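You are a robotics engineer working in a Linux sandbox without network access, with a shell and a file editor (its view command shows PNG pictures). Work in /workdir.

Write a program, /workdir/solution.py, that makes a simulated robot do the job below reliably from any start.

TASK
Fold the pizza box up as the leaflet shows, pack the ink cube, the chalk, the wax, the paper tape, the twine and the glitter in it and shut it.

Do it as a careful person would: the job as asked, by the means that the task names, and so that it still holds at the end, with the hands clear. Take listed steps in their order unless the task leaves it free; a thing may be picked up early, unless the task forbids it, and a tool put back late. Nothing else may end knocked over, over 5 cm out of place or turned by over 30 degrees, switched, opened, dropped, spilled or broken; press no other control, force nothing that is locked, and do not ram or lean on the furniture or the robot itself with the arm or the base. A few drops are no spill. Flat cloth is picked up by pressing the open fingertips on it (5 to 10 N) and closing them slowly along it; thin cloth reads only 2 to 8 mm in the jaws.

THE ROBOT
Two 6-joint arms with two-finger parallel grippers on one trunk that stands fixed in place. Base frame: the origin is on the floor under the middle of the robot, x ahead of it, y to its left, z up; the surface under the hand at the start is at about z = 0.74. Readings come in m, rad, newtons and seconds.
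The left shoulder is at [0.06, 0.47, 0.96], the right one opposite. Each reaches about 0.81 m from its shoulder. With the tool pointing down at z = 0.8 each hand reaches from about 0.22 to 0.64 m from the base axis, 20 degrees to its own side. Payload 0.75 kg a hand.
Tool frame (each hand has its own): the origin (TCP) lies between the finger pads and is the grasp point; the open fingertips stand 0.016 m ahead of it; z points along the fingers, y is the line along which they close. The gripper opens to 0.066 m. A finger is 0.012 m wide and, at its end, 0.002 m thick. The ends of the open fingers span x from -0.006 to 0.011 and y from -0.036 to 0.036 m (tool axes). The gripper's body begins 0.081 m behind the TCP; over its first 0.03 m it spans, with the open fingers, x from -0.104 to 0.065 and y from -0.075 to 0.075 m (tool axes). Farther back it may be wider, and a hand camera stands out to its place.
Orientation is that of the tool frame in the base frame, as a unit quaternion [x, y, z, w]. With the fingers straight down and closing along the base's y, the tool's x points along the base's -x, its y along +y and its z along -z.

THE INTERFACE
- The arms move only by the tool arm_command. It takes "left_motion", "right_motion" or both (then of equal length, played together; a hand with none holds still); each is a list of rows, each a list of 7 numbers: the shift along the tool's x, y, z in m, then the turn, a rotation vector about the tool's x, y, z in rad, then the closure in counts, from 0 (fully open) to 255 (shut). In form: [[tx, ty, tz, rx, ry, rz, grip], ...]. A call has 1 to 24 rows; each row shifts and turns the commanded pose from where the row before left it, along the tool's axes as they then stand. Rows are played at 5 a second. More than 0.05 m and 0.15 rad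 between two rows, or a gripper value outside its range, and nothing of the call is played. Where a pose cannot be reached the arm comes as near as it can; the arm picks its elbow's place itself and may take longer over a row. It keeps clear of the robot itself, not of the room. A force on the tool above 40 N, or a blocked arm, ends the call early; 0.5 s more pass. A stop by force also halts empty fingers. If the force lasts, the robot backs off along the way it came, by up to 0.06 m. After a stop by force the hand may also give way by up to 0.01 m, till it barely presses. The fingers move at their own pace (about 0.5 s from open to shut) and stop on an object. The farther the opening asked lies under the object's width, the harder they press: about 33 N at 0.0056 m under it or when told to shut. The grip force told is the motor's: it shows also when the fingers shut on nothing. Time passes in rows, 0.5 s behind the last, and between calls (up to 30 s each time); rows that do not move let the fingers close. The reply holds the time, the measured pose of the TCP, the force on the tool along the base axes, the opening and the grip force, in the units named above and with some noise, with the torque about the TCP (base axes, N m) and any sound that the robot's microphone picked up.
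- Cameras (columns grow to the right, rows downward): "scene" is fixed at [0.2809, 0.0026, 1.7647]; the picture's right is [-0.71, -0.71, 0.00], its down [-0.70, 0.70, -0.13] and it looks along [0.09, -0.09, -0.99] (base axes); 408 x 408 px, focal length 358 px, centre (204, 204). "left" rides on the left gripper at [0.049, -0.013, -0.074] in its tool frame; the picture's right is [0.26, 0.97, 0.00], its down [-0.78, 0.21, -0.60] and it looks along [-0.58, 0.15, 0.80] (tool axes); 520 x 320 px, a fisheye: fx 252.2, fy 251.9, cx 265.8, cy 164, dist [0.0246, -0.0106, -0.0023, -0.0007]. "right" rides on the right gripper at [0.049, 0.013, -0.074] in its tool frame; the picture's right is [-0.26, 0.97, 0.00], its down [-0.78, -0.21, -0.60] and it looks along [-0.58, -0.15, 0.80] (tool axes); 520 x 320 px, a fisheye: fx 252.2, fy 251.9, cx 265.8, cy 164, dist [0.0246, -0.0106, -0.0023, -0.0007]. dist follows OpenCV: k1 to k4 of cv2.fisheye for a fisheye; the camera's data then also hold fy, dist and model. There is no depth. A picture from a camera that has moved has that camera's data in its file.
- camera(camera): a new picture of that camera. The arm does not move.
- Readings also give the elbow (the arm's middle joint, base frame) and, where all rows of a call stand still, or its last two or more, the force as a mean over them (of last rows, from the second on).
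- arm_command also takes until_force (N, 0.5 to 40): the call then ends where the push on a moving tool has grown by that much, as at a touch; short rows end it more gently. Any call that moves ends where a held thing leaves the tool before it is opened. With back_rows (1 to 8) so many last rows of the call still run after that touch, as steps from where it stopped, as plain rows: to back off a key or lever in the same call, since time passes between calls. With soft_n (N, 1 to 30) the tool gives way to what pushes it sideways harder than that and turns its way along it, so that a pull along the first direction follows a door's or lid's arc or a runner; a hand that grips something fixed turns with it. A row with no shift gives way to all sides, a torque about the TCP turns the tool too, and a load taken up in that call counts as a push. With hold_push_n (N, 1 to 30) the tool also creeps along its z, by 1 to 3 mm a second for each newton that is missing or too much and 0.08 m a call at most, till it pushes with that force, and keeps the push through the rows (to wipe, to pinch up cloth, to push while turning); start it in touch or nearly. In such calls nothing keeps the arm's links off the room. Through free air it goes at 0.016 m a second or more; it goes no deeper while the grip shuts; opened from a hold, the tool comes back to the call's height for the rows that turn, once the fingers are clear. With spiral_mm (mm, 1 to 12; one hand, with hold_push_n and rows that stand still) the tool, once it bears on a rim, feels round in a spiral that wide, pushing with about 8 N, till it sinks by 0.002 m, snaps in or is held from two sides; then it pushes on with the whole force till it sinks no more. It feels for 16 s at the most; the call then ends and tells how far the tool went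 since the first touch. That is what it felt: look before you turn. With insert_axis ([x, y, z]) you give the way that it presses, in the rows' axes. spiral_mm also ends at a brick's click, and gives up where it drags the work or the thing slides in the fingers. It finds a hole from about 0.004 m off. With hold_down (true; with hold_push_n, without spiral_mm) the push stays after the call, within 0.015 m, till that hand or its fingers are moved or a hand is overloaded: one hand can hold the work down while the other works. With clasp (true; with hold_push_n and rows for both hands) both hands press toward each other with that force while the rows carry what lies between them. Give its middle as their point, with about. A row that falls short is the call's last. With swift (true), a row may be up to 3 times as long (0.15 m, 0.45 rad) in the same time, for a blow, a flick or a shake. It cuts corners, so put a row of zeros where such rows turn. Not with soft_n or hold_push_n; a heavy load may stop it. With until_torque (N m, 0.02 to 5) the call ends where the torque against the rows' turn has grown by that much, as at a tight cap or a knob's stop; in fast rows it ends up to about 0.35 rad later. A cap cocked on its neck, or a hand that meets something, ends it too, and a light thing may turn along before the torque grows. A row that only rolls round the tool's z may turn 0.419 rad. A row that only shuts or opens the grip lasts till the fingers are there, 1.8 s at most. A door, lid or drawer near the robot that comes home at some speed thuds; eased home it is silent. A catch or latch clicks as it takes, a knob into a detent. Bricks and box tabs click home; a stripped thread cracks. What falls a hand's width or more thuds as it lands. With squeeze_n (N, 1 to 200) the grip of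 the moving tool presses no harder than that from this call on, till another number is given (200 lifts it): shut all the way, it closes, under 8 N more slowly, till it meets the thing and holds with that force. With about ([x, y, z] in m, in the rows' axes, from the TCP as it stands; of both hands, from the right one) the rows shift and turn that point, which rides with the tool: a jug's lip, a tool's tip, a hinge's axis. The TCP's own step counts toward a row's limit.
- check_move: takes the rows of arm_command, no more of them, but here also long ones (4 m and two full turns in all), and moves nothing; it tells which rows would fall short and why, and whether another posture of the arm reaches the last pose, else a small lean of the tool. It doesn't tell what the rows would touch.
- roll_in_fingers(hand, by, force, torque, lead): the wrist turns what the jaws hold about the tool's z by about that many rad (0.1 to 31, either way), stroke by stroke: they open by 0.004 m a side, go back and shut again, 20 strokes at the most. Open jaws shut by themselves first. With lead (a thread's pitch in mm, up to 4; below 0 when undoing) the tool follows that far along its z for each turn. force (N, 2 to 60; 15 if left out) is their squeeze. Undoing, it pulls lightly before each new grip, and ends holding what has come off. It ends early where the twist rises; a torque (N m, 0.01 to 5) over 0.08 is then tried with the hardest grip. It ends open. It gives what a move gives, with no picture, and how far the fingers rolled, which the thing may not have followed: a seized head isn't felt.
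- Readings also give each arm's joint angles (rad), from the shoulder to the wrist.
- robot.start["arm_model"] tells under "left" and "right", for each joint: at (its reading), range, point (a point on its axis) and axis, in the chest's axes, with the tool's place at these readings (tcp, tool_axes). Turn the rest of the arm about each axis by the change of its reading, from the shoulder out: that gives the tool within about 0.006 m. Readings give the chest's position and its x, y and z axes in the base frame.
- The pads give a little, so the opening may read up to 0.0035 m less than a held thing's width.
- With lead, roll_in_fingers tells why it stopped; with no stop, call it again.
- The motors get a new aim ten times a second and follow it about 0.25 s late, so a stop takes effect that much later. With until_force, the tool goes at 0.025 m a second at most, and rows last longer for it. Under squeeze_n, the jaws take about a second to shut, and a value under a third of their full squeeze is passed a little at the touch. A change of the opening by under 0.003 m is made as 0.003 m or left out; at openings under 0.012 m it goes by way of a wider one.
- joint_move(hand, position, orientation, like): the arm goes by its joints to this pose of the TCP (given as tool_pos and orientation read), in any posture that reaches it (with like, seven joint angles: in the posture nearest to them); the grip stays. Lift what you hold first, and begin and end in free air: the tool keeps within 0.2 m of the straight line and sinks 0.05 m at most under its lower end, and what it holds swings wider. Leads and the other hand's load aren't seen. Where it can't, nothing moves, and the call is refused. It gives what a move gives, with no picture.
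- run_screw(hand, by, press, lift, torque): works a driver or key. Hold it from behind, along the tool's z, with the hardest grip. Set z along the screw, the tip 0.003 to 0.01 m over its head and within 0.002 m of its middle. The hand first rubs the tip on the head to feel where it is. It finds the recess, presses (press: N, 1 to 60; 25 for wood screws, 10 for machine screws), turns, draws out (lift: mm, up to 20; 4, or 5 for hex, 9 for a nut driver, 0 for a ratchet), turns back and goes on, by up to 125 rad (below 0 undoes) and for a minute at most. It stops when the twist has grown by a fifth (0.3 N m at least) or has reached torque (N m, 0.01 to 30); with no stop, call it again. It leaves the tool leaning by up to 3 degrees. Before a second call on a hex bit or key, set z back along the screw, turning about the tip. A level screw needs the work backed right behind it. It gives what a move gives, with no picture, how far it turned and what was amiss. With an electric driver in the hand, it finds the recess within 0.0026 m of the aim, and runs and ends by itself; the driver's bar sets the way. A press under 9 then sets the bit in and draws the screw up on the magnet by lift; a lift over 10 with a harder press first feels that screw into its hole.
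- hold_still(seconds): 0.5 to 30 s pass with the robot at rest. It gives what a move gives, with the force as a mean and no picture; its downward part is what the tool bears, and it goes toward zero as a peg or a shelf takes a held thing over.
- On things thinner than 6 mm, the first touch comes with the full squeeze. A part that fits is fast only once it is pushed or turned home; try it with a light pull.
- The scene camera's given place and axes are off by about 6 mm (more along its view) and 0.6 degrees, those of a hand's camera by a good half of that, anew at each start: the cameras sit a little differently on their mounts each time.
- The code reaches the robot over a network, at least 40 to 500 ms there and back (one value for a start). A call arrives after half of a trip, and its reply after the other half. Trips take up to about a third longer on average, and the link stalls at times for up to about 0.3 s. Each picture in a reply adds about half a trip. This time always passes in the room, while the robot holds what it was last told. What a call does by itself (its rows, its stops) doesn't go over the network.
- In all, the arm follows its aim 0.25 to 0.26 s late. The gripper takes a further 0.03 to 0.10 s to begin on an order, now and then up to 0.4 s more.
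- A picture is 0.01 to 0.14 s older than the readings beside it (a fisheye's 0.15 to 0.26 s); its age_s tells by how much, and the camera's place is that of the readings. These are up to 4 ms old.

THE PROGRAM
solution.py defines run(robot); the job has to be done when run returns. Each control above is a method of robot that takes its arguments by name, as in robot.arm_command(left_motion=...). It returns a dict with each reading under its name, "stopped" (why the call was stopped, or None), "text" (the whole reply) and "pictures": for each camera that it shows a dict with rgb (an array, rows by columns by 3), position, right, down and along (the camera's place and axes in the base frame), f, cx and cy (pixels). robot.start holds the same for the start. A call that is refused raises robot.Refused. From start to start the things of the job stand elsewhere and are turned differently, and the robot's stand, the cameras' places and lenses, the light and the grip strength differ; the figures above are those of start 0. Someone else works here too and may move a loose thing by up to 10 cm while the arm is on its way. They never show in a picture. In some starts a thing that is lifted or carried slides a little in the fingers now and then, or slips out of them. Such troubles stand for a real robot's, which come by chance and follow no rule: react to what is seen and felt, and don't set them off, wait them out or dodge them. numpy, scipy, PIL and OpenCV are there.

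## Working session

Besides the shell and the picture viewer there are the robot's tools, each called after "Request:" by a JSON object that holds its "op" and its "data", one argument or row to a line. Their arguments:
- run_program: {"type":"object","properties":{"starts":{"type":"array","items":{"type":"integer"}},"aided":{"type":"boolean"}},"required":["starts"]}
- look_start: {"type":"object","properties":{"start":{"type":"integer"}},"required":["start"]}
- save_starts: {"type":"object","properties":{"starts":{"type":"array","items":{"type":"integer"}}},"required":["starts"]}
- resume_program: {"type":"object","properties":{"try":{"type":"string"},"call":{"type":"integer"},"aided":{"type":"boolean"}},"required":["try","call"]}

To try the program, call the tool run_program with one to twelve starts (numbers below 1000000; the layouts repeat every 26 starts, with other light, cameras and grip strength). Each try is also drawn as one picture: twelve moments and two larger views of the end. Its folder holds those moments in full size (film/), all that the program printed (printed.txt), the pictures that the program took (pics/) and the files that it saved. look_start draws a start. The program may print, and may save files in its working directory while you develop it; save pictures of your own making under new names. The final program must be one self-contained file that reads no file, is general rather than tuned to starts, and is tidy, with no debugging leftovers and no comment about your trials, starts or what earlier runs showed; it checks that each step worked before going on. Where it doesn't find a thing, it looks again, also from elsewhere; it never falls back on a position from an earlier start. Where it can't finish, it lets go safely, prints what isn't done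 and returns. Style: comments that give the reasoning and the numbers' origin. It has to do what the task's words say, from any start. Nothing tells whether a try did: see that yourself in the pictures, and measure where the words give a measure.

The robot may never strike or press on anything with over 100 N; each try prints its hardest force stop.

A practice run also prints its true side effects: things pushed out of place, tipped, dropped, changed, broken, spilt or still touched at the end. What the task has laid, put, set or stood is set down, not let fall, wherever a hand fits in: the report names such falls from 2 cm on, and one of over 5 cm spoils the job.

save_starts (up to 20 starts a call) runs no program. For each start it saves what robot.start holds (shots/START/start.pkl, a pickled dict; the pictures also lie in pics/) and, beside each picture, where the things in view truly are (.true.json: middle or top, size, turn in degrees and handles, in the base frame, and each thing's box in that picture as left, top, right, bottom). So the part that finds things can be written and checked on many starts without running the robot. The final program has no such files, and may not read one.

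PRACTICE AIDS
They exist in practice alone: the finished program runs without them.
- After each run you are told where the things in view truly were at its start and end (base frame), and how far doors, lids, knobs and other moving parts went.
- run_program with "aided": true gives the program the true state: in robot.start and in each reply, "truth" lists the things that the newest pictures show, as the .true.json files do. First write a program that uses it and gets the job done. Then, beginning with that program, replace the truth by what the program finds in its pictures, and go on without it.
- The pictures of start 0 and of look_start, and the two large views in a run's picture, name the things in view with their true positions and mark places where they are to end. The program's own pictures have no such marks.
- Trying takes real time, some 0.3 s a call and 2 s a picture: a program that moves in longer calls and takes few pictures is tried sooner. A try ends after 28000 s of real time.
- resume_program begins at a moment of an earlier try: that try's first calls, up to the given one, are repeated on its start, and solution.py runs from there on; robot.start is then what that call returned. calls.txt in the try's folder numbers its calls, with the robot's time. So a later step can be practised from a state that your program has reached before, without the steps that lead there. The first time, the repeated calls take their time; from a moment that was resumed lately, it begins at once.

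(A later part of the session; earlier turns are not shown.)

```bash
cd /workdir; cat src/25_hull.py src/50_hands.py; ./seg.sh 099_start41 362 392
```

```text
# ---------------------------------------------------------------- room

# The gripper's outline (mm; h is the height behind the fingertips), felt out with check_move at the base plate.
FINGER_H = np.array([0.0, 16, 36, 56, 66, 90]) * MM
FINGER_THICK = np.array([2.0, 8.5, 16.5, 24, 25.5, 28.5]) * MM
FINGER_FRONT = np.array([5.2, 8.5, 11.5, 17.5, 24.5, 28.5]) * MM
FINGER_BACK = np.array([5.2, 10.5, 18, 25.5, 29, 30]) * MM
# Rail, motor and wrist, hand camera, and the block on the tool's back: lowest and highest corner (x, y, h).
BODY = np.array([[(-32, -75, 92), (32, 75, 130)], [(-36, -36, 100), (36, 36, 250)],
                 [(25, -28, 88), (62, 28, 135)], [(-119, -26, 110), (-30, 26, 175)]]) * MM
BODY_POINTS = np.vstack([block(low, high, 0.035) for low, high in BODY])
FOREARM = 0.04
# The base plate overhangs the table; the robot refuses to come nearer to it than this.
PLATE_X, PLATE_Z = 0.176, 0.837
PLATE_EDGE = np.array([(PLATE_X, y, PLATE_Z) for y in np.arange(-0.5, 0.5, 0.008)])
FLIP = np.array([1, 1, -1])


@lru_cache(maxsize=200)
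def finger_points(width, height=FINGER_H[-1], count=10):
    """Points on the fingers' edges up to this height behind their tips (tool axes, from the middle of the tips)."""
    h = np.linspace(0, height, count)
    xs = (np.interp(h, FINGER_H, FINGER_FRONT), -np.interp(h, FINGER_H, FINGER_BACK))
    ys = (width / 2 + 0 * h, width / 2 + np.interp(h, FINGER_H, FINGER_THICK))
    return np.vstack([np.c_[x, side * y, -h] for x, y, side in product(xs, ys, (1, -1))])


def hand_points(aim):
    return aim.p + np.vstack([finger_points(aim.width), BODY_POINTS * FLIP]) @ aim.R.T


def arm_points(arm, aims):
    """Points on the hand and the forearm at these aims."""
    joints = arm.chain.links(arm.solve(aims)[0])[2]
    ring = np.vstack([np.eye(3), -np.eye(3)]) * FOREARM
    forearm = [j[4] + (j[2] - j[4]) * s + ring for j in joints for s in np.linspace(0, 0.6, 6)]
    return np.vstack([hand_points(aim) for aim in aims] + forearm)


def hand_gap(aim, points):
    """About how far the nearest of the points stays from the hand; below 0 inside it."""
    local = (points - aim.p) @ aim.R * FLIP
    x, y, h = local.T
    local = local[(np.abs(x + 0.03) < 0.125) & (np.abs(y) < 0.11) & (np.abs(h - 0.125) < 0.16)].T
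    if not local.size:
        return 0.035
    x, y, h = local[0], np.abs(local[1]) - aim.width / 2, local[2]
    finger = np.max([x - np.interp(h, FINGER_H, FINGER_FRONT), -x - np.interp(h, FINGER_H, FINGER_BACK),
                     -y, y - np.interp(h, FINGER_H, FINGER_THICK), -h, h - FINGER_H[-1]], 0)
    body = np.maximum(BODY[:, 0, :, None] - local, local - BODY[:, 1, :, None]).max(1)
    return min(finger.min(), body.min(), 0.035)


NO_ROOM = 3.0


def tight(share):
    """The cost of having only this share of the room that is wanted: up to 1, and beyond all limits with none."""
    return np.maximum(0.0, 1 - share) ** 2 + 2 * NO_ROOM * (share < 0)


def overtaxed(lag):
    return tight((1.6 * LAG - lag) / (0.7 * LAG))


def crowding(arm, aims, obstacles, limit=np.inf):
    """How tight it gets for an arm along the aims: 0 with all the room it wants, NO_ROOM or more where it would touch
    or not reach. The reckoning ends early once the limit is passed."""
    postures, room = arm.solve(aims)
    if room < 0:
        return np.inf
    own = np.array([hand_points(aim) for aim in aims])
    cost = tight(room / 0.015) + tight((own[:, -len(BODY_POINTS):, 2].min() - TABLE_Z) / 0.02)
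    cost += overtaxed(max((arm.chain.lag(aim.p, aim.push) for aim in aims if aim.push is not None), default=0))
    for obstacle in obstacles:
        if cost < limit:
            cost += obstacle.cost(aims, own)
    if cost < limit:
        joints = arm.chain.links(postures)[2]
        cost += sum(obstacle.forearm_cost(joints[:, 4], joints[:, 2]) for obstacle in obstacles)
    if cost < limit and (own[..., ::2] - [PLATE_X, PLATE_Z]).max(-1).min() < 0.07:
        # The robot keeps its commands clear of itself: off the true pose by the joints' offsets and by any push.
        told = postures - arm.offset + [arm.chain.give(q, aim.push) for q, aim in zip(postures, aims)]
        told = np.vstack([np.linspace(a, b, int(np.abs(b - a).max() / 0.15) + 1, endpoint=False) for a, b in zip(told, told[1:])] + [told[-1]])
        told = [Aim(p, R, max(aim.width for aim in aims)) for p, R in zip(*arm.chain.links(told)[:2])]
        cost += tight(min(min(hand_gap(aim, PLATE_EDGE), np.max(hand_points(aim)[:, ::2] - [PLATE_X, PLATE_Z], 1).min())
                          for aim in told) / 0.008)
    return cost


class Obstacle:
    """Points that a hand and its forearm are to stay clear of: by `wanted` if they can, and by `least` at any rate."""

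    def __init__(self, points, wanted, least=0.0, weight=1):
        self.points, self.wanted, self.least, self.weight = points, wanted, least, weight
        self.low, self.high = points.min(0, initial=np.inf) - wanted, points.max(0, initial=-np.inf) + wanted
        self.tall = points[points[:, 2] > TABLE_Z + 0.06][::3]

    def allowing(self, aim):
        """The same for a hand that has to get away from this aim, however near it is."""
        return Obstacle(self.points, self.wanted, min(self.least, hand_gap(aim, self.points) - 0.002))

    def price(self, gap):
        return self.weight * tight((gap - self.least) / (self.wanted - self.least))

    def cost(self, aims, own):
        """For a hand at these aims, where it has the points `own`."""
        near = ((own.max(1) > self.low) & (own.min(1) < self.high)).all(1)
        return self.price(min((hand_gap(aim, self.points) for aim, look in zip(aims, near) if look), default=np.inf))

    def forearm_cost(self, wrists, elbows):
        to, bone = self.tall[:, None] - wrists, elbows - wrists
        along = np.clip((to * bone).sum(-1) / (bone * bone).sum(-1), 0, 1)
        return self.price(np.linalg.norm(to - along[..., None] * bone, axis=-1).min(initial=np.inf) - FOREARM)


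def arm_obstacle(arm, aims):
    return Obstacle(arm_points(arm, aims), 0.028, 0.005)


def roomiest(arm, options, obstacles, limit=NO_ROOM):
    """The total cost and the aims of the best of some pairs (price, aims); no aims if none stays under the limit."""
    return (cheapest(options, lambda aims, left: crowding(arm, aims, obstacles, left), 1, limit) + [(np.inf, None)])[0]


def cheapest(options, cost, count=1, limit=NO_ROOM):
    """The best few (total, option) of pairs (price, option), where cost(option, limit) >= 0 adds to the price."""
    best = []
    for price, option in sorted(options, key=lambda pair: pair[0]):
        if price >= limit:
            break
        total = price + cost(option, limit - price)
        if total < limit:
            best = sorted(best + [(total, option)], key=lambda pair: pair[0])[:count]
            limit = best[-1][0] if len(best) == count else limit
    return best


# ---------------------------------------------------------------- moving

def line(start, end, step=0.03):
    """Aims on the straight way from one aim to another, the last included."""
    rotation = turn_of(end.R @ start.R.T)
    count = int(max(np.linalg.norm(end.p - start.p) / step, np.linalg.norm(rotation) / 0.12)) + 1
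    return [Aim(start.p + (end.p - start.p) * s, turn(rotation * s) @ start.R,
                start.width + (end.width - start.width) * s, end.push) for s in np.arange(1, count + 1) / count]


def swing(arm, start, end):
    """Aims on the way that turns each joint evenly from one aim to another."""
    (a, b), _ = arm.chain.solve(np.array([start.p, end.p]), np.array([start.R, end.R]))
    count = int(np.abs(b - a).max() / 0.11) + 1
    places, axes, _, _ = arm.chain.links(np.linspace(a, b, count + 1)[1:])
    return [Aim(p, R, end.width) for p, R in zip(places, axes)]


def raised(aim, height):
    return Aim(aim.p + UP * height, aim.R, aim.width)


def backed(aim, distance):
    return Aim(aim.p - aim.R[:, 2] * distance, aim.R, aim.width)


def staying(push):
    """The aim of a hand that stays where it is and only changes its push."""
    return Aim(None, None, None, push)


def through(aims, step=0.03):
    """Aims on the straight ways from each of these aims to the next."""
    return [aim for start, end in zip(aims, aims[1:]) for aim in line(start, end, step)]


class Hands:
    """Both arms and the robot that moves them."""

    def __init__(self, robot):
        self.robot = robot
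        self.arms = {name: Arm(name, robot.start) for name in ("left", "right")}
        self.left, self.right = self.arms["left"], self.arms["right"]
        self.heard = ""

    def other(self, arm):
        return self.right if arm is self.left else self.left

    def take(self, reply):
        for arm in self.arms.values():
            arm.read(reply)
        self.heard += reply.get("heard") or ""
        return reply

    def jump(self, arm, aim):
        """Go to an aim in free air by the robot's own planner. This also sets the command to a known pose."""
        arm.restart(arm.solve([aim])[0][0] - arm.offset)
        at, axes, _, _ = arm.chain.links(arm.command, np.zeros(3))
        self.take(self.robot.joint_move(hand=arm.name, position=at.tolist(),
                                        orientation=Rotation.from_matrix(axes).as_quat().tolist(),
                                        like=np.insert(arm.command, 2, 0.0).tolist()))
        arm.in_step = True

    def follow(self, paths, rest=0, **options):
        """Play a list of aims for one or both arms together, one a row, then `rest` rows that stand still."""
        commands = {arm: arm.commands(aims) for arm, aims in paths.items()}
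        rows = []
        for i in range(max(map(len, commands.values())) + rest):
            due = {arm: c[min(i, len(c) - 1)] for arm, c in commands.items()}
            sizes = [np.linalg.norm(arm.step(q), axis=1) / [0.045, 0.135] for arm, (q, _) in due.items()]
            for left in range(int(np.max(sizes)) + 1, 0, -1):
                rows.append({arm: (arm.row(arm.command + (q - arm.command) / left, width), arm.command) for arm, (q, width) in due.items()})
        for i in range(0, len(rows), 24):
            motions = {arm.name + "_motion": [row[arm][0] for row in rows[i:i + 24]] for arm in paths}
            reply = self.take(self.robot.arm_command(**motions, **options))
            if reply["stopped"]:
                self.start_anew()
                raise (Slipped if "left the tool" in reply["stopped"] else Failed)(reply["stopped"].split(";")[0])
            short = re.search(r"(\w+ hand) out of reach.*?row (\d+)", reply["text"])
            if short:                                # that row was the last one played
                for arm, (_, command) in rows[i + int(short[2]) - 1].items():
                    arm.set_out(arm.now)
                    arm.command, arm.in_step = command, False
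                raise FellShort(f"the {short[1]} fell short")

    def start_anew(self):
        """After a stop the robot has dropped both commands, and goes on from about where the hands are."""
        for arm in self.arms.values():
            arm.restart(arm.q)

    def rub(self, paths, rest=0, **options):
        """Play aims along which card may come between the pads and leave them again. The robot takes that for a slip
        and ends the call, so the calls are kept short."""
        count = max(map(len, paths.values()))
        for i in range(0, count, 4):
            with suppress(Slipped):
                self.follow({arm: aims[i:i + 4] for arm, aims in paths.items()}, rest * (i + 4 >= count), **options)

    def move(self, arm, *aims, step=0.03, **options):
        """Go straight from aim to aim."""
        self.follow({arm: through([arm.goal, *aims], step)}, **options)

    def wait(self, seconds):
        self.take(self.robot.hold_still(seconds=seconds))

    def picture(self, camera):
        return self.robot.camera(camera=camera)["pictures"][camera]
 [362] lift_edge l [167 75 16] lag [-1 -0 2] F [3 15 -12] o 66 r [162 -36 4] lag [-0 -4 -1] F [2 -10 28] o 0 | w+=14 [-0.5 5.3 1.6]
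 [363] lift_edge l [167 75 16] lag [-1 -0 2] F [2 18 -13] o 66 r [162 -36 4] lag [-0 -4 -1] F [3 -9 28] o 0 | w+=16 [-1.5 5.3 1.6]
 [364] lift_edge l [168 74 18] lag [-1 -1 3] F [1 18 -11] o 66 r [162 -36 4] lag [-0 -4 -1] F [2 -9 29] o 0 | w+=20 [-1.5 5.3 1.6]
 [365] lift_edge l [168 74 19] lag [-1 -1 2] F [6 9 -11] o 66 r [162 -36 4] lag [-0 -4 -1] F [2 -11 29] o 0 | w+=21 [-1.5 5.3 1.6]
 [366] lift_edge l [168 73 20] lag [-1 -1 3] F [4 12 -12] o 66 r [162 -36 4] lag [-0 -4 -1] F [3 -9 27] o 0 | w+=23 [-1.5 5.3 1.6]
 [367] lift_edge l [167 84 9] lag [-2 -1 -3] F [8 -14 -8] o 66 r [162 -36 4] lag [-0 -4 -0] F [-2 -1 27] o 0 | w+=6 [-1.5 5.3 1.6]
 [368] lift_edge l [167 86 44] lag [-2 2 -2] F [8 -13 -8] o 66 | w+=6 [-1.5 5.3 1.6]
[368] lifted 24 w+=6 be-=84
[369] look l True 0.91 err [-2.4 5.1 0.6] w+=6/6 0.1s
 [371] bend_flap l [170 68 6] lag [1 14 -11] F [-8 21 8] o 25 r [166 -37 4] lag [2 -8 -1] F [3 -5 26] o 0 | w+=78 [-6.4 2.1 3.6]
 !! call 373 arm_command stopped: stopped in row 3 (left hand): the force on the tool passed its limit at 40 N (the readings are from after the stop); the commanded pose is no
PRINT fold the left wing up: stopped in row 3 (left hand): the force on the tool passed its limit at 40 N (the readings are from after the stop)
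[373] WITHDRAW 
 [374] withdraw l [184 62 6] lag [0 1 1] F [8 -14 -1] o 37 | w+=65 [-15.4 0.1 6.6]
 [375] withdraw l [170 64 59] lag [-4 2 -4] F [10 -16 -6] o 37 | w+=44 [-15.4 0.1 6.6]
 [376] withdraw l [168 62 96] lag [-6 -0 -4] F [1 -0 -7] o 37 | w+=44 [-15.4 0.1 6.6]
 [377] withdraw r [172 -42 5] lag [-0 0 0] F [0 -1 0] o 0 | w+=44 [-15.4 0.1 6.6]
 [378] withdraw r [168 -52 57] lag [-3 3 -3] F [9 6 -8] o 0 | w+=44 [-15.4 0.1 6.6]
 [379] withdraw r [168 -54 97] lag [-3 2 -3] F [-1 -0 -7] o 0 | w+=44 [-15.4 0.1 6.6]
PRINT fold the left wing up: no free way for the right hand
[383] WITHDRAW 
PRINT fold the left wing up: no free way for the right hand
[383] WITHDRAW 
PRINT fold the left wing up: no free way for the right hand
[383] WITHDRAW 
PRINT fold the left wing up: no free way for the right hand
[383] WITHDRAW 
PRINT fold the left wing up: no free way for the right hand
[383] WITHDRAW 
PRINT Not done: fold the left wing up; fold the right wing up; fold the lid's flap up; raise the back wall; make room for the lid; pack the ink cube; pack the chalk; pack the 
END 383 843.7 81.774486898
```

```bash
cd /workdir; cat src/80_fold.py; cat src/90_run.py
```

```text
# ---------------------------------------------------------------- folding

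KEPT = 0.57                              # the share of its greatest bend that a crease keeps, as measured
FRONT = carried_by("front")
# The states in which the front wall and the lid come to rest. Others would look much the same from above.
RAISED = states({"front": range(0, 61, 4), "top": range(0, 31, 6), "inner": [2]})
UNROLLED = states({"front": range(46, 59, 4), "top": range(20, 61, 8), "inner": range(0, 71, 10)})
OPENED = states({"back": range(0, 70, 2)})
ROLLED = [dict.fromkeys(FRONT, 89)]
UNSHUT = states({"back": range(35, 66, 5), "lid": range(0, 67, 6), "flap": [66]})
SHUT = states({"back": (84, 89), "lid": range(80, 97, 4), "flap": [88]})


class Folder(Planner):
    """The steps of the leaflet. Each crease is bent well past its place, kept there for two seconds and eased back."""

    def __init__(self, robot):
        super().__init__(robot)
        self.more = dict.fromkeys(CREASES, 0.0)          # degrees to bend further where a crease has kept too little
        self.rolled = False                              # whether a go at the roll has been begun

    def catch_edge(self, stroke):
        """Press a fingertip against the cut edge of a flap that lies flat. Gives the flap's angle that the height of
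        the fingertip suggests while that is on the table."""
        arm, box = stroke.arm, self.box
        beside = stroke.on_edge(box, 0, off=0.004)
        down = line(arm.goal, raised(beside, 0.008), 0.02) + line(raised(beside, 0.008), beside, 0.003)
        across = [beside] * 2 + [stroke.on_edge(box, 0, off=0.002)] + [stroke.on_edge(box, 0, f) for f in (0, 3, 6, 8)]
        across += [stroke.on_edge(box, 2, f) for f in np.linspace(10, stroke.grip(0), 3)]
        # The fingertip bears on the table with 4 N till it has the edge, so that it cannot ride over the card.
        across = [aim._replace(push=aim.push - 4 * UP) for aim in across]
        self.push(arm, down + across[:5])
        level, _ = stroke.lifted(box, arm.now)
        self.push(arm, across[5:])
        return np.clip(level, -5, 5)

    def lift_edge(self, stroke):
        """Lift a flat flap by its cut edge and lay it down again. Each aim starts from where the finger truly is: one
        that ran ahead would make the soft arm ease its push on the edge. Tells how far the flap followed the finger,
        and whether it then got away: the edge can slip off the pad, and the flap can flip up."""
        arm, box, lift = stroke.arm, self.box, 0.0
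        level = self.catch_edge(stroke)
        angle, run_on = stroke.lifted(box, arm.now)
        lost = run_on > 0.02                             # more than the belief's error: the finger rode over the card
        for _ in range(24):
            if lost or angle - level >= stroke.LIFT:
                break
            arm.set_out(stroke.on_edge(box, angle - 6, off=-run_on))
            self.push(arm, [stroke.on_edge(box, angle + 3, stroke.grip(angle - level), -run_on, lift)] * 2)
            rise, further = stroke.lifted(box, arm.now)
            lost = abs(further - run_on) > 0.006 or rise > angle + 12
            if not lost:
                angle, run_on, lift = rise, further, np.clip(lift + 0.7 * (angle + 3 - rise), 0, 18)
        if lost:
            self.push(arm, [Aim(arm.now.p + UP * 0.005, arm.goal.R, OPEN)])
        else:
            back = zip(np.linspace(angle, 10, 4), np.linspace(1, 0.3, 4) * stroke.grip(angle))
            self.push(arm, [stroke.on_edge(box, a, f, -run_on) for a, f in back] + [stroke.on_edge(box, 10, off=0.004)])
        self.hands.move(arm, raised(stroke.on_edge(box, 0, off=0.004), 0.04 + 0.01 * lost), rest=1)
        self.estimate.loosen(0.006, 4)
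        return angle - level, lost

    def bend_flap(self, stroke):
        """Push a flap that stands off the table over, and ease it back."""
        arm, box, end = stroke.arm, self.box, stroke.end
        start = box.angles[stroke.name]
        angles = np.r_[np.arange(start, 45, 3), np.arange(max(45, start), end - 15, 5)]
        forces = np.interp(angles, [20, 60, 90], [14, 9, 7]) * (WALL / stroke.length) ** 0.5
        ramp = [stroke.behind(box, start, f) for f in np.linspace(0, forces[0], 4)[:-1]]
        self.push(arm, line(arm.goal, stroke.behind(box, start, off=0.005), 0.006) + ramp
                  + [stroke.behind(box, a, f) for a, f in zip(angles, forces)])
        asked, got = angles[-1], stroke.bent(box, arm.now)
        for _ in range(4):
            if got < end - 3:
                more = np.linspace(asked, asked + min(20, end - got), 4)[1:]
                self.push(arm, [stroke.behind(box, a, 7) for a in more])
                asked, got = more[-1], stroke.bent(box, arm.now)
        self.hands.wait(2)
        rest = KEPT * got - 8
        back = [stroke.behind(box, a, f) for a, f in zip(np.linspace(got, rest, 8), np.linspace(4, 0, 8))]
        clear = stroke.behind(box, rest, off=0.004)
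        self.push(arm, back + [clear] + line(clear, raised(clear, 0.038)))
        self.hands.move(arm, arm.goal._replace(width=OPEN), rest=2)
        self.estimate.loosen(0.006, 3)

    def fold_flap(self, name, arms, stations, wanted):
        """Bend a side, a wing or the lid's flap so that it comes to rest at about the wanted angle."""
        stroke = self.get_ready(FlapStroke.options(arms, name, wanted / KEPT + self.more[name], stations)).stroke
        if self.box.angles[name] < 13:                   # from above, smaller angles look much like none
            lifted, lost = self.lift_edge(stroke)
            self.estimate.expect({name: 0.6 * max(0, lifted - 11)}, 2)     # the first 11 degrees are elastic
            self.look(stroke.arm, states({name: range(0, 46, 3)}) if lost else ())
            if lifted < 17 and self.box.angles[name] < 13:
                raise Failed("its edge slipped off the finger")
        self.bend_flap(stroke)
        self.estimate.expect(dict.fromkeys(carried_by(name)[1:], -6), 6)   # a side's ears rub on the card under them
        self.measure(states({name: range(0, 130, 4)}), stroke.arm)
        short = wanted - self.box.angles[name]
        self.more[name] += np.clip(short, 0, 5) / KEPT if short < 20 else 0     # with more the finger had slipped

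    def fold_ear(self, name, arm):
        hands = self.hands
        stroke = self.get_ready(EarStroke.options([arm], name, 86 / KEPT + self.more[name])).stroke
        box = self.box
        start = box.angles[name]
        hands.follow({arm: line(arm.goal, stroke.aim(box, start, 0.04), 0.015) + [stroke.aim(box, start)]}, rest=4, squeeze_n=10)
        if arm.opening < 0.0005:
            raise Failed("the fingers missed it")
        hands.follow({arm: [stroke.aim(box, a) for a in np.linspace(start, stroke.end, 24)]})
        hands.wait(2)
        back, last = [stroke.aim(box, a) for a in np.linspace(stroke.end, 95, 9)], stroke.last(box)
        hands.follow({arm: back + line(back[-1], last, 0.003) + [last._replace(width=0.03)]}, rest=2)
        hands.move(arm, raised(arm.goal, 0.04), raised(arm.goal._replace(width=OPEN), 0.05), rest=1, squeeze_n=200)
        self.estimate.expect({stroke.side: 83}, 4)
        self.estimate.loosen(0.003, 2)
        self.measure(states({name: range(-10, 130, 5)}), arm)
        self.more[name] = 8 * (40 < self.box.angles[name] < 80)

    def raise_front(self):
        stroke = self.get_ready(FrontStroke.options(self.arms, "front", 88, (0, -15, 15))).stroke
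        hands, arm, angles = self.hands, stroke.arm, self.box.angles
        if angles["front"] + angles["top"] < 20:
            lifted, lost = self.lift_edge(stroke)
            if lifted < 17 and not lost:                 # the edge gets away when the wall top's crease gives
                raise Failed("its edge does not come up")
            self.estimate.expect({"front": 1, "top": 15}, 4)
            self.look(arm)
        box = self.box
        against = partial(stroke.against, box)

        def push_over(path):
            ramp = [against(*path[0, :3], path[0, 3] * share) for share in (0, 0.3, 0.6)]
            self.push(arm, line(arm.goal, against(*path[0, :3], off=0.006), 0.006) + ramp + sum(stages(against, path, 7), []))

        push_over(stroke.BREAK)
        pins = [stroke.pinning(box, *node) for node in np.linspace((40, 0), (6, 10), 10)]
        hands.rub(self.braced(arm, line(arm.goal, pins[0], 0.004) + pins[1:]))
        hands.rub(self.braced(arm, pins[-1:]), rest=10)
        hands.rub(self.braced(arm, pins[:4:-2] + line(pins[5], against(2, 28, 12, off=0.006), 0.004)))
        push_over(stroke.RAISE)
        hands.wait(2)
        rest = 42, 32, 20
        self.push(arm, [against(*node) for node in np.linspace(stroke.RAISE[-1], (*rest, 0), 10)] + [against(*rest, off=0.006)])
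        hands.move(arm, raised(arm.goal._replace(width=OPEN), 0.05), rest=1)
        self.estimate.loosen(0.006, 3)
        self.measure(RAISED, arm)

    def straighten(self, arm):
        """Pinch a side upright. One that leans outward lifts its ears into the way of the inner wall."""
        name, hands = "side" + arm.mark, self.hands
        box = self.box.bent({name: 92})
        options = [(price, [raised(aim._replace(width=OPEN), 0.05), aim]) for price, aim in side_grips(box, arm)]
        _, aims = roomiest(arm, options, self.obstacles(box, [name]))
        if aims:
            self.park(hands.other(arm))
            self.arrive(arm, aims[0])
            grip, = box.carry(aims[1:], self.box)
            hands.move(arm, grip._replace(width=0.04), step=0.015)
            hands.follow({arm: [grip._replace(width=0.0)]}, rest=12, squeeze_n=15)
            hands.follow({arm: [grip]}, rest=2, squeeze_n=200)
            hands.move(arm, raised(grip._replace(width=OPEN), 0.06), rest=1)
            self.estimate.expect({name: 83}, 4)
            self.estimate.loosen(0.005, 3)

    def roll_front(self):
        """Roll the wall's top and the inner wall over, and press the tabs home."""
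        strokes = RollStroke.options(self.arms)
        if self.rolled:                                      # the plain stroke needs less room, so it stays as a last resort
            strokes = LimpRollStroke.options(self.arms) + RollStroke.options(self.arms, 1.5)
            for arm in self.arms:
                self.straighten(arm)
        hands, plan = self.hands, self.get_ready(strokes)
        stroke, arm, box = plan.stroke, plan.stroke.arm, self.box
        (start, *legs), hands.heard, self.rolled = stroke.legs(box, 8), "", True
        hands.move(arm, *start, step=0.015)
        for aims in legs:
            hands.rub(self.braced(arm, aims))
        self.rock(stroke, box)
        self.estimate.expect(dict(zip(FRONT, stroke.SHUT)), 1)
        self.let_go()
        self.latch(hands.other(arm), plan.box.carry(plan.helps[1], box))
        hands.move(arm, raised(arm.goal, 0.04), raised(arm.goal._replace(width=OPEN), 0.06), rest=1)
        if self.clicked():                                   # the doubled wall traps the front ears, and they the sides
            self.estimate.expect(dict.fromkeys(["side+", "side-", "front ear+", "front ear-"], 89), 2)
        self.estimate.loosen(0.005, 3)
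        self.measure(ROLLED + UNROLLED, arm)

    def rock(self, stroke, box):
        """Pinch the inner wall against the front wall, till the tabs have passed over the floor to their slots."""
        hands, arm, (first, last) = self.hands, stroke.arm, stroke.ROCK
        hands.rub({self.holder: [staying(-20 * UP)]})        # the pinch may lever the box up against the holding hand
        for _ in range(4):
            wide = stroke.pinch(box, *first)._replace(width=first[2] + 0.002)
            hands.rub({arm: line(arm.goal, wide, 0.004)}, squeeze_n=200)
            if arm.now.p[2] - wide.p[2] > 0.012:
                raise Failed("the inner wall has caught on the ears")
            hands.rub({arm: [stroke.pinch(box, *first)._replace(width=0.0)]}, rest=2)
            for lean, depth, _ in np.linspace(first, last, 6)[1:]:
                hands.rub({arm: [stroke.pinch(box, lean, depth, arm.opening)._replace(width=0.0)]}, rest=1)
            hands.wait(1)
            if arm.opening < stroke.PASSED[0]:
                raise Failed("the fingers missed the wall")
            if arm.opening < stroke.PASSED[1]:
                hands.rub({arm: [stroke.pinch(box, *last)._replace(width=0.0)]}, rest=2, squeeze_n=9)
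                return
        raise Failed("its tabs do not get to their slots")

    def clicked(self):
        return "click" in self.hands.heard

    def bear_down(self, arm, way, force, least):
        """Raise a hand's push (N) step by step, till the tabs have clicked and it reads so much. The robot would stop
        at a reading of 40 N; the reading includes the joints' friction. Gives the push that was last asked for."""
        try:
            while not (self.clicked() and arm.force[2] >= least) and np.linalg.norm(arm.force) < 35 and force < 55:
                force += np.clip((36 - arm.force[2]) / 3, 1.5, 5)
                self.hands.rub({arm: [staying(force * way)]}, rest=2)
        except Failed:
            return 14
        return force

    def latch(self, arm, aims):
        """Press the ridge of the wall that the other hand pinches, which drives the tabs into their slots."""
        hands, pincher, way = self.hands, self.hands.other(arm), unit(aims[1].push)
        self.travel(arm, aims[0])
        self.press(arm, aims[1]._replace(push=14 * way))
        force = self.bear_down(arm, way, 14, 0)
        # Without the friction of the pinch the same push seats the tabs fully.
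        hands.rub({pincher: [pincher.goal._replace(width=0.02)]}, rest=2, squeeze_n=200)
        self.bear_down(arm, way, force - 4, 26)
        hands.follow({arm: [arm.goal] + through([arm.goal, raised(arm.goal, 0.012), raised(backed(arm.goal, 0.04), 0.025)], 0.01)})

    def raise_back(self):
        hands, stroke = self.hands, self.get_ready(BackStroke.options(self.arms, 95)).stroke
        arm, box = stroke.arm, self.box
        start = box.angles["back"]
        hands.follow({arm: line(arm.goal, stroke.aim(box, start, 0.03), 0.015) + [stroke.aim(box, start)]}, rest=4, squeeze_n=10)
        if arm.opening < 0.0005:
            raise Failed("the fingers missed the wing")
        hands.follow({arm: [stroke.aim(box, a) for a in np.linspace(start, stroke.end, 32)]})
        hands.wait(2)
        hands.follow({arm: [stroke.aim(box, a) for a in np.linspace(stroke.end, 50, 12)] + [stroke.aim(box, 50, 0.03)]}, rest=2)
        hands.move(arm, backed(arm.goal, 0.04), backed(arm.goal._replace(width=OPEN), 0.06), rest=1, squeeze_n=200)
        self.estimate.expect({"lid": 0}, 3)
        self.estimate.unsettle(["wing" + arm.mark, "back ear+", "back ear-"], 3)
        self.estimate.loosen(0.005, 3)
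        self.measure(OPENED, arm)

    def lid_strokes(self):
        return LidStroke.options(self.arms, "back", 90, (0, -20, 20))

    def lower_lid(self, stroke, hold):
        """Stand the back wall up and bend the lid down till its flap is about to pass over the front wall."""
        hands, arm, other, box = self.hands, stroke.arm, self.hands.other(stroke.arm), self.box
        self.park(arm)
        self.travel(other, hold[0])
        self.look(other)
        self.press(other, box.carry(hold, self.box)[1])
        self.arrive(arm, stroke.outline(self.box)[0])
        box = self.box
        start = box.angles["back"], box.angles["lid"]
        hands.move(arm, stroke.aim(box, *start, off=0.015), step=0.015)
        hands.move(arm, stroke.aim(box, *start), step=0.005)
        nodes = np.r_[np.linspace(start, (90, start[1]), 9)[1:], np.linspace((90, start[1]), (90, 45), 17)[1:]]
        hands.follow({arm: [stroke.aim(box, *node, 2) for node in nodes]})
        lifted = raised(other.goal, 0.004)
        hands.follow({other: [other.goal, lifted] + line(lifted, backed(other.goal, 0.08))})
        hands.follow({arm: [stroke.aim(box, 90, a, 2) for a in np.linspace(45, stroke.LOWERED, 9)[1:]]}, rest=1)
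        self.estimate.expect({"back": 89, "lid": stroke.LOWERED}, 3)
        self.estimate.loosen(0.006, 2)
        self.look(arm)

    def tuck_lid(self):
        hands, plan = self.hands, self.arrange(self.lid_strokes())
        stroke, arm, other = plan.stroke, plan.stroke.arm, hands.other(plan.stroke.arm)
        self.tried[stroke.manner] += 1
        self.lower_lid(stroke, plan.box.carry(plan.helps[0], self.box))
        box, ahead = self.box, self.box.axes[:, 0]
        hands.move(arm, stroke.jig(box, *stroke.TUCK[0]), step=0.004)
        above, clear, stop = plan.box.carry(plan.helps[1], box)
        self.travel(other, above)
        hands.follow({other: line(above, clear, 0.015) + line(clear, stop, 0.003)})
        for aims in stages(partial(stroke.jig, box), stroke.TUCK, 4):
            hands.rub({arm: aims, other: [stop._replace(push=-max(0, aim.push @ ahead) * ahead) for aim in aims]})
        # A flap that has missed the way in stands on the front wall and keeps the lid from following.
        if arm.now.p[2] - arm.goal.p[2] < 0.005:
            hands.rub({arm: [stroke.on_lid(box, *stroke.CLOSE[0])]}, rest=2)
            for aims in stages(partial(stroke.on_lid, box), stroke.CLOSE, 4):
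                hands.rub({arm: aims})
            hands.wait(2)
        hands.move(other, clear, raised(clear, 0.08))
        self.park(other)
        self.leave_lid(arm)

    def press_lid(self):
        """Press a lid home whose flap is in."""
        box, best = self.box, (NO_ROOM, None)
        for arm in self.arms:
            spots = [(abs(y) / 300, "lid", 205, y) for y in (0, -30, 30)]
            total, aims = roomiest(arm, holds(box.bent({"back": 89, "lid": 92}), arm, spots, 10), self.clutter(), best[0])
            best = (total, arm, aims) if aims else best
        if best[1] is None:
            raise NoRoom("no hand reaches the lid")
        _, arm, (_, down) = best
        self.park(self.hands.other(arm))
        self.arrive(arm, raised(down._replace(width=OPEN), 0.07))
        down, = box.carry([down], self.box)
        self.hands.move(arm, raised(down, 0.03), rest=2)
        self.hands.move(arm, raised(down, 0.008), step=0.004)
        self.press(arm, down)
        self.hands.wait(2)
        self.leave_lid(arm)

    def leave_lid(self, arm):
        """A lid that has not stayed follows the finger up, so the hand rises till it is over the open lid's edge."""
        here = arm.goal
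        self.hands.follow({arm: line(here, raised(here, 0.02), 0.004) + line(raised(here, 0.02), raised(here._replace(width=OPEN), 0.14))}, rest=2)
        self.estimate.loosen(0.005, 3)
        self.measure(SHUT + UNSHUT, arm)

    def flap_in(self):
        """Nothing else would keep the lid so far down."""
        return self.box.angles["back"] + self.box.angles["lid"] > 164

    def shut_lid(self):
        self.let_go()
        if not self.flap_in():
            self.tuck_lid()
        if self.flap_in() and not self.is_shut():
            self.press_lid()

    def is_shut(self):
        """Level is 180 degrees; pressed home, the lid sinks some 3 more."""
        return self.box.angles["back"] + self.box.angles["lid"] > 177


# ---------------------------------------------------------------- the job

# What is to be done, how, the test of whether it is, and the creases to look for again after a mishap.
Step = namedtuple("Step", "what act done sought")


class Job(Packer):

    TRIES = 6

    def bent_to(self, least):
        return lambda: all(self.box.angles[name] >= degrees for name, degrees in least.items())

    def flap_step(self, what, name, arms, stations, wanted, least):
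        return Step(f"fold the {what} up", partial(self.fold_flap, name, arms, stations, wanted),
                    self.bent_to({name: least}), states({name: range(0, 130, 3)}))

    def ear_step(self, ear, arm):
        name, side = ear + arm.mark, "side" + arm.mark
        return Step(f"fold the {arm.name} {ear} in", partial(self.fold_ear, name, arm),
                    self.bent_to({name: 75, side: 72}), states({name: range(-12, 110, 8), side: range(60, 91, 6)}))

    def steps(self, arms):
        """The leaflet's steps, with the packing before the last; of each pair that of the first arm comes first."""
        anywhere, rolled = (0, -25, 25, -50, 50), self.bent_to({"front": 80, "top": 70, "inner": 70})
        return (
            [self.flap_step(arm.name + " side", "side" + arm.mark, [arm], anywhere, 84, 75) for arm in arms]
            + [self.ear_step(ear, arm) for arm in arms for ear in ("front ear", "back ear")]
            + [Step("raise the front wall", self.raise_front, self.bent_to({"front": 30}), RAISED),
               Step("roll the front wall over and lock it", self.roll_front, lambda: self.clicked() and rolled(), ROLLED + UNROLLED)]
            # A wing that leans outward would land on the side wall. The flap is to press against the front wall.
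            + [self.flap_step(arm.name + " wing", "wing" + arm.mark, [arm], (184, 164, 204), 95, 88) for arm in arms]
            + [self.flap_step("lid's flap", "flap", self.arms, anywhere, 64, 55),
               Step("raise the back wall", self.raise_back, self.bent_to({"back": 30}), OPENED),
               Step("make room for the lid", self.make_room, None, OPENED)]
            + [Step(f"pack the {thing.name}", partial(self.pack, thing), partial(self.packed, thing), OPENED) for thing in THINGS]
            + [Step("see that all is in the box", self.take_stock, None, OPENED),
               Step("shut the lid", self.shut_lid, self.is_shut, SHUT + UNSHUT)])

    def get_bearings(self):
        for arm in self.arms:
            self.hands.jump(arm, self.home(arm))
        self.survey()
        self.calibrate()
        self.survey()

    def carry_out(self, step):
        """Do a step till it is seen to be done; after each mishap, with the hands withdrawn, look at everything anew."""
        for count in range(self.TRIES):
            try:
                if count and step.sought:
                    self.measure(step.sought)
                elif count:
                    self.withdraw()
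                    self.survey()
                if not (step.done and step.done()):
                    step.act()
                if not step.done or step.done():
                    return True
                print(f"{step.what}: not as it should be yet")
            except (Failed, self.hands.robot.Refused) as why:
                print(f"{step.what}: {why}")
        return False

    def do(self):
        """Gives the steps that are not done."""
        if not self.carry_out(Step("find the box and the things", self.get_bearings, None, None)):
            return self.steps(self.arms)
        # The side that is folded second has the first in the way of the holding hand, so the easier one comes first.
        steps = self.steps(sorted(self.arms, key=lambda arm: self.plan(self.box, FlapStroke.options([arm], "side" + arm.mark, 147, (0,))).total))
        while steps and self.carry_out(steps[0]):
            steps.pop(0)
        return steps


def run(robot):
    job = Job(robot)
    left = job.do()
    job.withdraw()
    for arm in job.arms:
        with suppress(Failed, robot.Refused):
            job.park(arm)
    print("Not done: " + "; ".join(step.what for step in left) if left else "The box is folded, packed and shut.")
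```

```bash
cd /workdir; cat src/dbg.py | head -120; cat ex/t2.py; cat par.sh; sed -n 378,390p runs/099_start41/calls.txt; ls runs/099_start41/cam03*
```

```text
# ---- development helpers
import pickle, time, sys, types, traceback
np.set_printoptions(precision=1, suppress=True, linewidth=200)
TN = {"right side": "side-", "left side": "side+", "right back ear": "back ear-", "left back ear": "back ear+",
      "right front ear": "front ear-", "left front ear": "front ear+", "right lid wing": "wing-", "left lid wing": "wing+",
      "back wall": "back", "front wall": "front", "wall top": "top", "inner wall": "inner", "lid": "lid", "lid flap": "flap"}
short = lambda k: k.replace("front ear", "fe").replace("back ear", "be").replace("side", "s").replace("wing", "w")
LOGF = None


def log(*a):
    global LOGF
    if LOGF is None:
        LOGF = open("log.txt", "a")
    print(*a, file=LOGF, flush=True)


def truth_of(reply):
    out = {}
    for t in reply.get("truth") or []:
        n = t["name"]
        if n == "pizza box":
            out["box"] = (*t["centre"], wrap(t["yaw"] + 90), t["tilt"])
        elif n.startswith("pizza box ") and "now" in t:
            out[TN.get(n[10:], n[10:])] = t["now"]
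        elif n in [x.name for x in THINGS]:
            out[n] = (*t["centre"], t["yaw"], t.get("tilt", 0))
    return out


def draw(view, box, tg=None, sc=2):
    im = cv2.resize(view.picture["rgb"][..., ::-1], None, fx=sc, fy=sc, interpolation=cv2.INTER_CUBIC)
    for n in NAMES:
        uv = view.project(box.on(n, RINGS[n]))
        cv2.polylines(im, [np.round(np.clip((uv + 0.5) * sc - 0.5, -4000, 4000) * 8).astype("i4")], True, (255, 128, 0), 1, cv2.LINE_AA, 3)
    if tg is not None:
        for u in tg:
            cv2.circle(im, tuple(np.round((u + 0.5) * sc - 0.5).astype(int)), 1, (0, 200, 0), -1)
    return im


class Counting:
    def __init__(self, robot):
        self._r, self.n, self.start, self.Refused, self.truth = robot, 0, robot.start, robot.Refused, {}
        self.known, self.job, self.t = {}, None, 0

    def __getattr__(self, name):
        def call(**kw):
            try:
                r = getattr(self._r, name)(**kw)
            except self.Refused as e:
                log("   !! refused after call", self.n, name, str(e)[:200]); raise
            self.n += 1
            self.t = r.get("t", self.t)
            self.truth = truth_of(r); self.known.update(self.truth)
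            if name == "camera" and self.job is not None:
                E = self.job.estimate
                pickle.dump((kw["camera"], r["pictures"][kw["camera"]], dict(self.known), dict(self.truth), E.mean.copy(), E.cov.astype("f8")), open(f"cam{self.n:04d}.pkl", "wb"))
            if r.get("stopped"):
                log("   !! call", self.n, name, "stopped:", r["stopped"][:150])
            if r.get("heard"):
                log("   !! call", self.n, "heard", r["heard"])
            for l in r["text"].split("\n"):
                if name != "camera" and l and not l.startswith(("left_", "right_", "t:", "chest", "left joints", "right joints", "stops so far", "stopped", "heard", "truth")):
                    log("   !! call", self.n, "text:", l[:250])
            if VERBOSE and name == "arm_command" and self.job is not None:
                PENDING.append(self.n)
            return r
        return call


VERBOSE, PENDING = True, []


def register():
    m = types.ModuleType("devsol")
    for k, v in list(globals().items()):
        if isinstance(v, type) and v.__module__ in ("<run_path>", "__main__", "solution", "devsol", "lay", "builtins", __name__):
            v.__module__ = "devsol"
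            setattr(m, k, v)
    sys.modules["devsol"] = m


def save_state(name, job):
    register()
    keep, job.hands.robot = job.hands.robot, None
    pickle.dump((keep.n, job), open(name + ".pkl", "wb"))
    job.hands.robot = keep


def load_state(path, robot):
    register()
    robot.n, job = pickle.load(open(path, "rb"))
    job.hands.robot, robot.job = robot, job
    job.__dict__.setdefault("pressure", HOLD); job.__dict__.setdefault("tried", Counter()); job.__dict__.setdefault("casts", {"left": [], "right": [], "scene": []})
    if "things" in job.__dict__:
        old, job.loose, job.stowed = job.__dict__.pop("things"), {}, {}
        for k, v in old.items(): job.note(k, v)
    return job


def tstr(W, both=False):
    t = W.hands.robot.truth
    f = (lambda k: f"{short(k)}={round(t[k])}/{round(W.box.angles[k])}") if both else (lambda k: f"{short(k)}={round(t[k])}")
    return " ".join(f(k) for k in CREASES if k in t and (abs(t[k]) > 1.5 or both and abs(W.box.angles[k]) > 2))


def err(W):
    t = W.hands.robot.truth.get("box")
    return np.r_[(W.box.origin - t[:3])[:2] * 1000, W.box.yaw - t[3]] if t else "?"


def _wrap(cls, name, after=None, before=None):
    old = getattr(cls, name)
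    def new(self, *a, **k):
        if before: before(self, *a, **k)
        t0 = time.process_time()
        out = old(self, *a, **k)


def run(robot):
    import json
    P = json.load(open("/workdir/ex/par.json"))
    d = "/workdir/runs/" + P["run"]
    job = resume_job(robot, f"{d}/at{P['at']:04d}.pkl")
    H, E = job.hands, job.estimate
    job.__dict__.setdefault("rolled", False)
    if P.get("cam"):
        cam, pic, known, truth, mean, cov = pickle.load(open(f"{d}/cam{P['cam']:04d}.pkl", "rb"))
        E.believe(mean, cov)
        H.take(robot.start)
        job.holder = None
        for arm in job.arms:
            arm.restart(arm.q); arm.width = OPEN if arm.opening > 0.03 else 0.0
    exec(P.get("code", ""))
    job.TRIES = P.get("tries", 2)
    go_on(job, P["first"], P.get("last"))
#!/bin/bash
# usage: par.sh run at cam first last code tries
python3 - "$@" <<'P'
import sys,json
a=sys.argv[1:]+['']*7
json.dump(dict(run=a[0],at=int(a[1]),cam=int(a[2]),first=a[3],last=a[4] or None,code=a[5],tries=int(a[6] or 2)),open('/workdir/ex/par.json','w'))
P
./mk.sh ex/t2.py
378 835.0 s arm_command
379 836.0 s arm_command
380 836.8 s joint_move
381 842.2 s arm_command
382 843.0 s arm_command
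383 843.7 s joint_move
runs/099_start41/cam0326.pkl
runs/099_start41/cam0331.pkl
runs/099_start41/cam0332.pkl
runs/099_start41/cam0338.pkl
runs/099_start41/cam0343.pkl
runs/099_start41/cam0347.pkl
runs/099_start41/cam0348.pkl
runs/099_start41/cam0369.pkl
```

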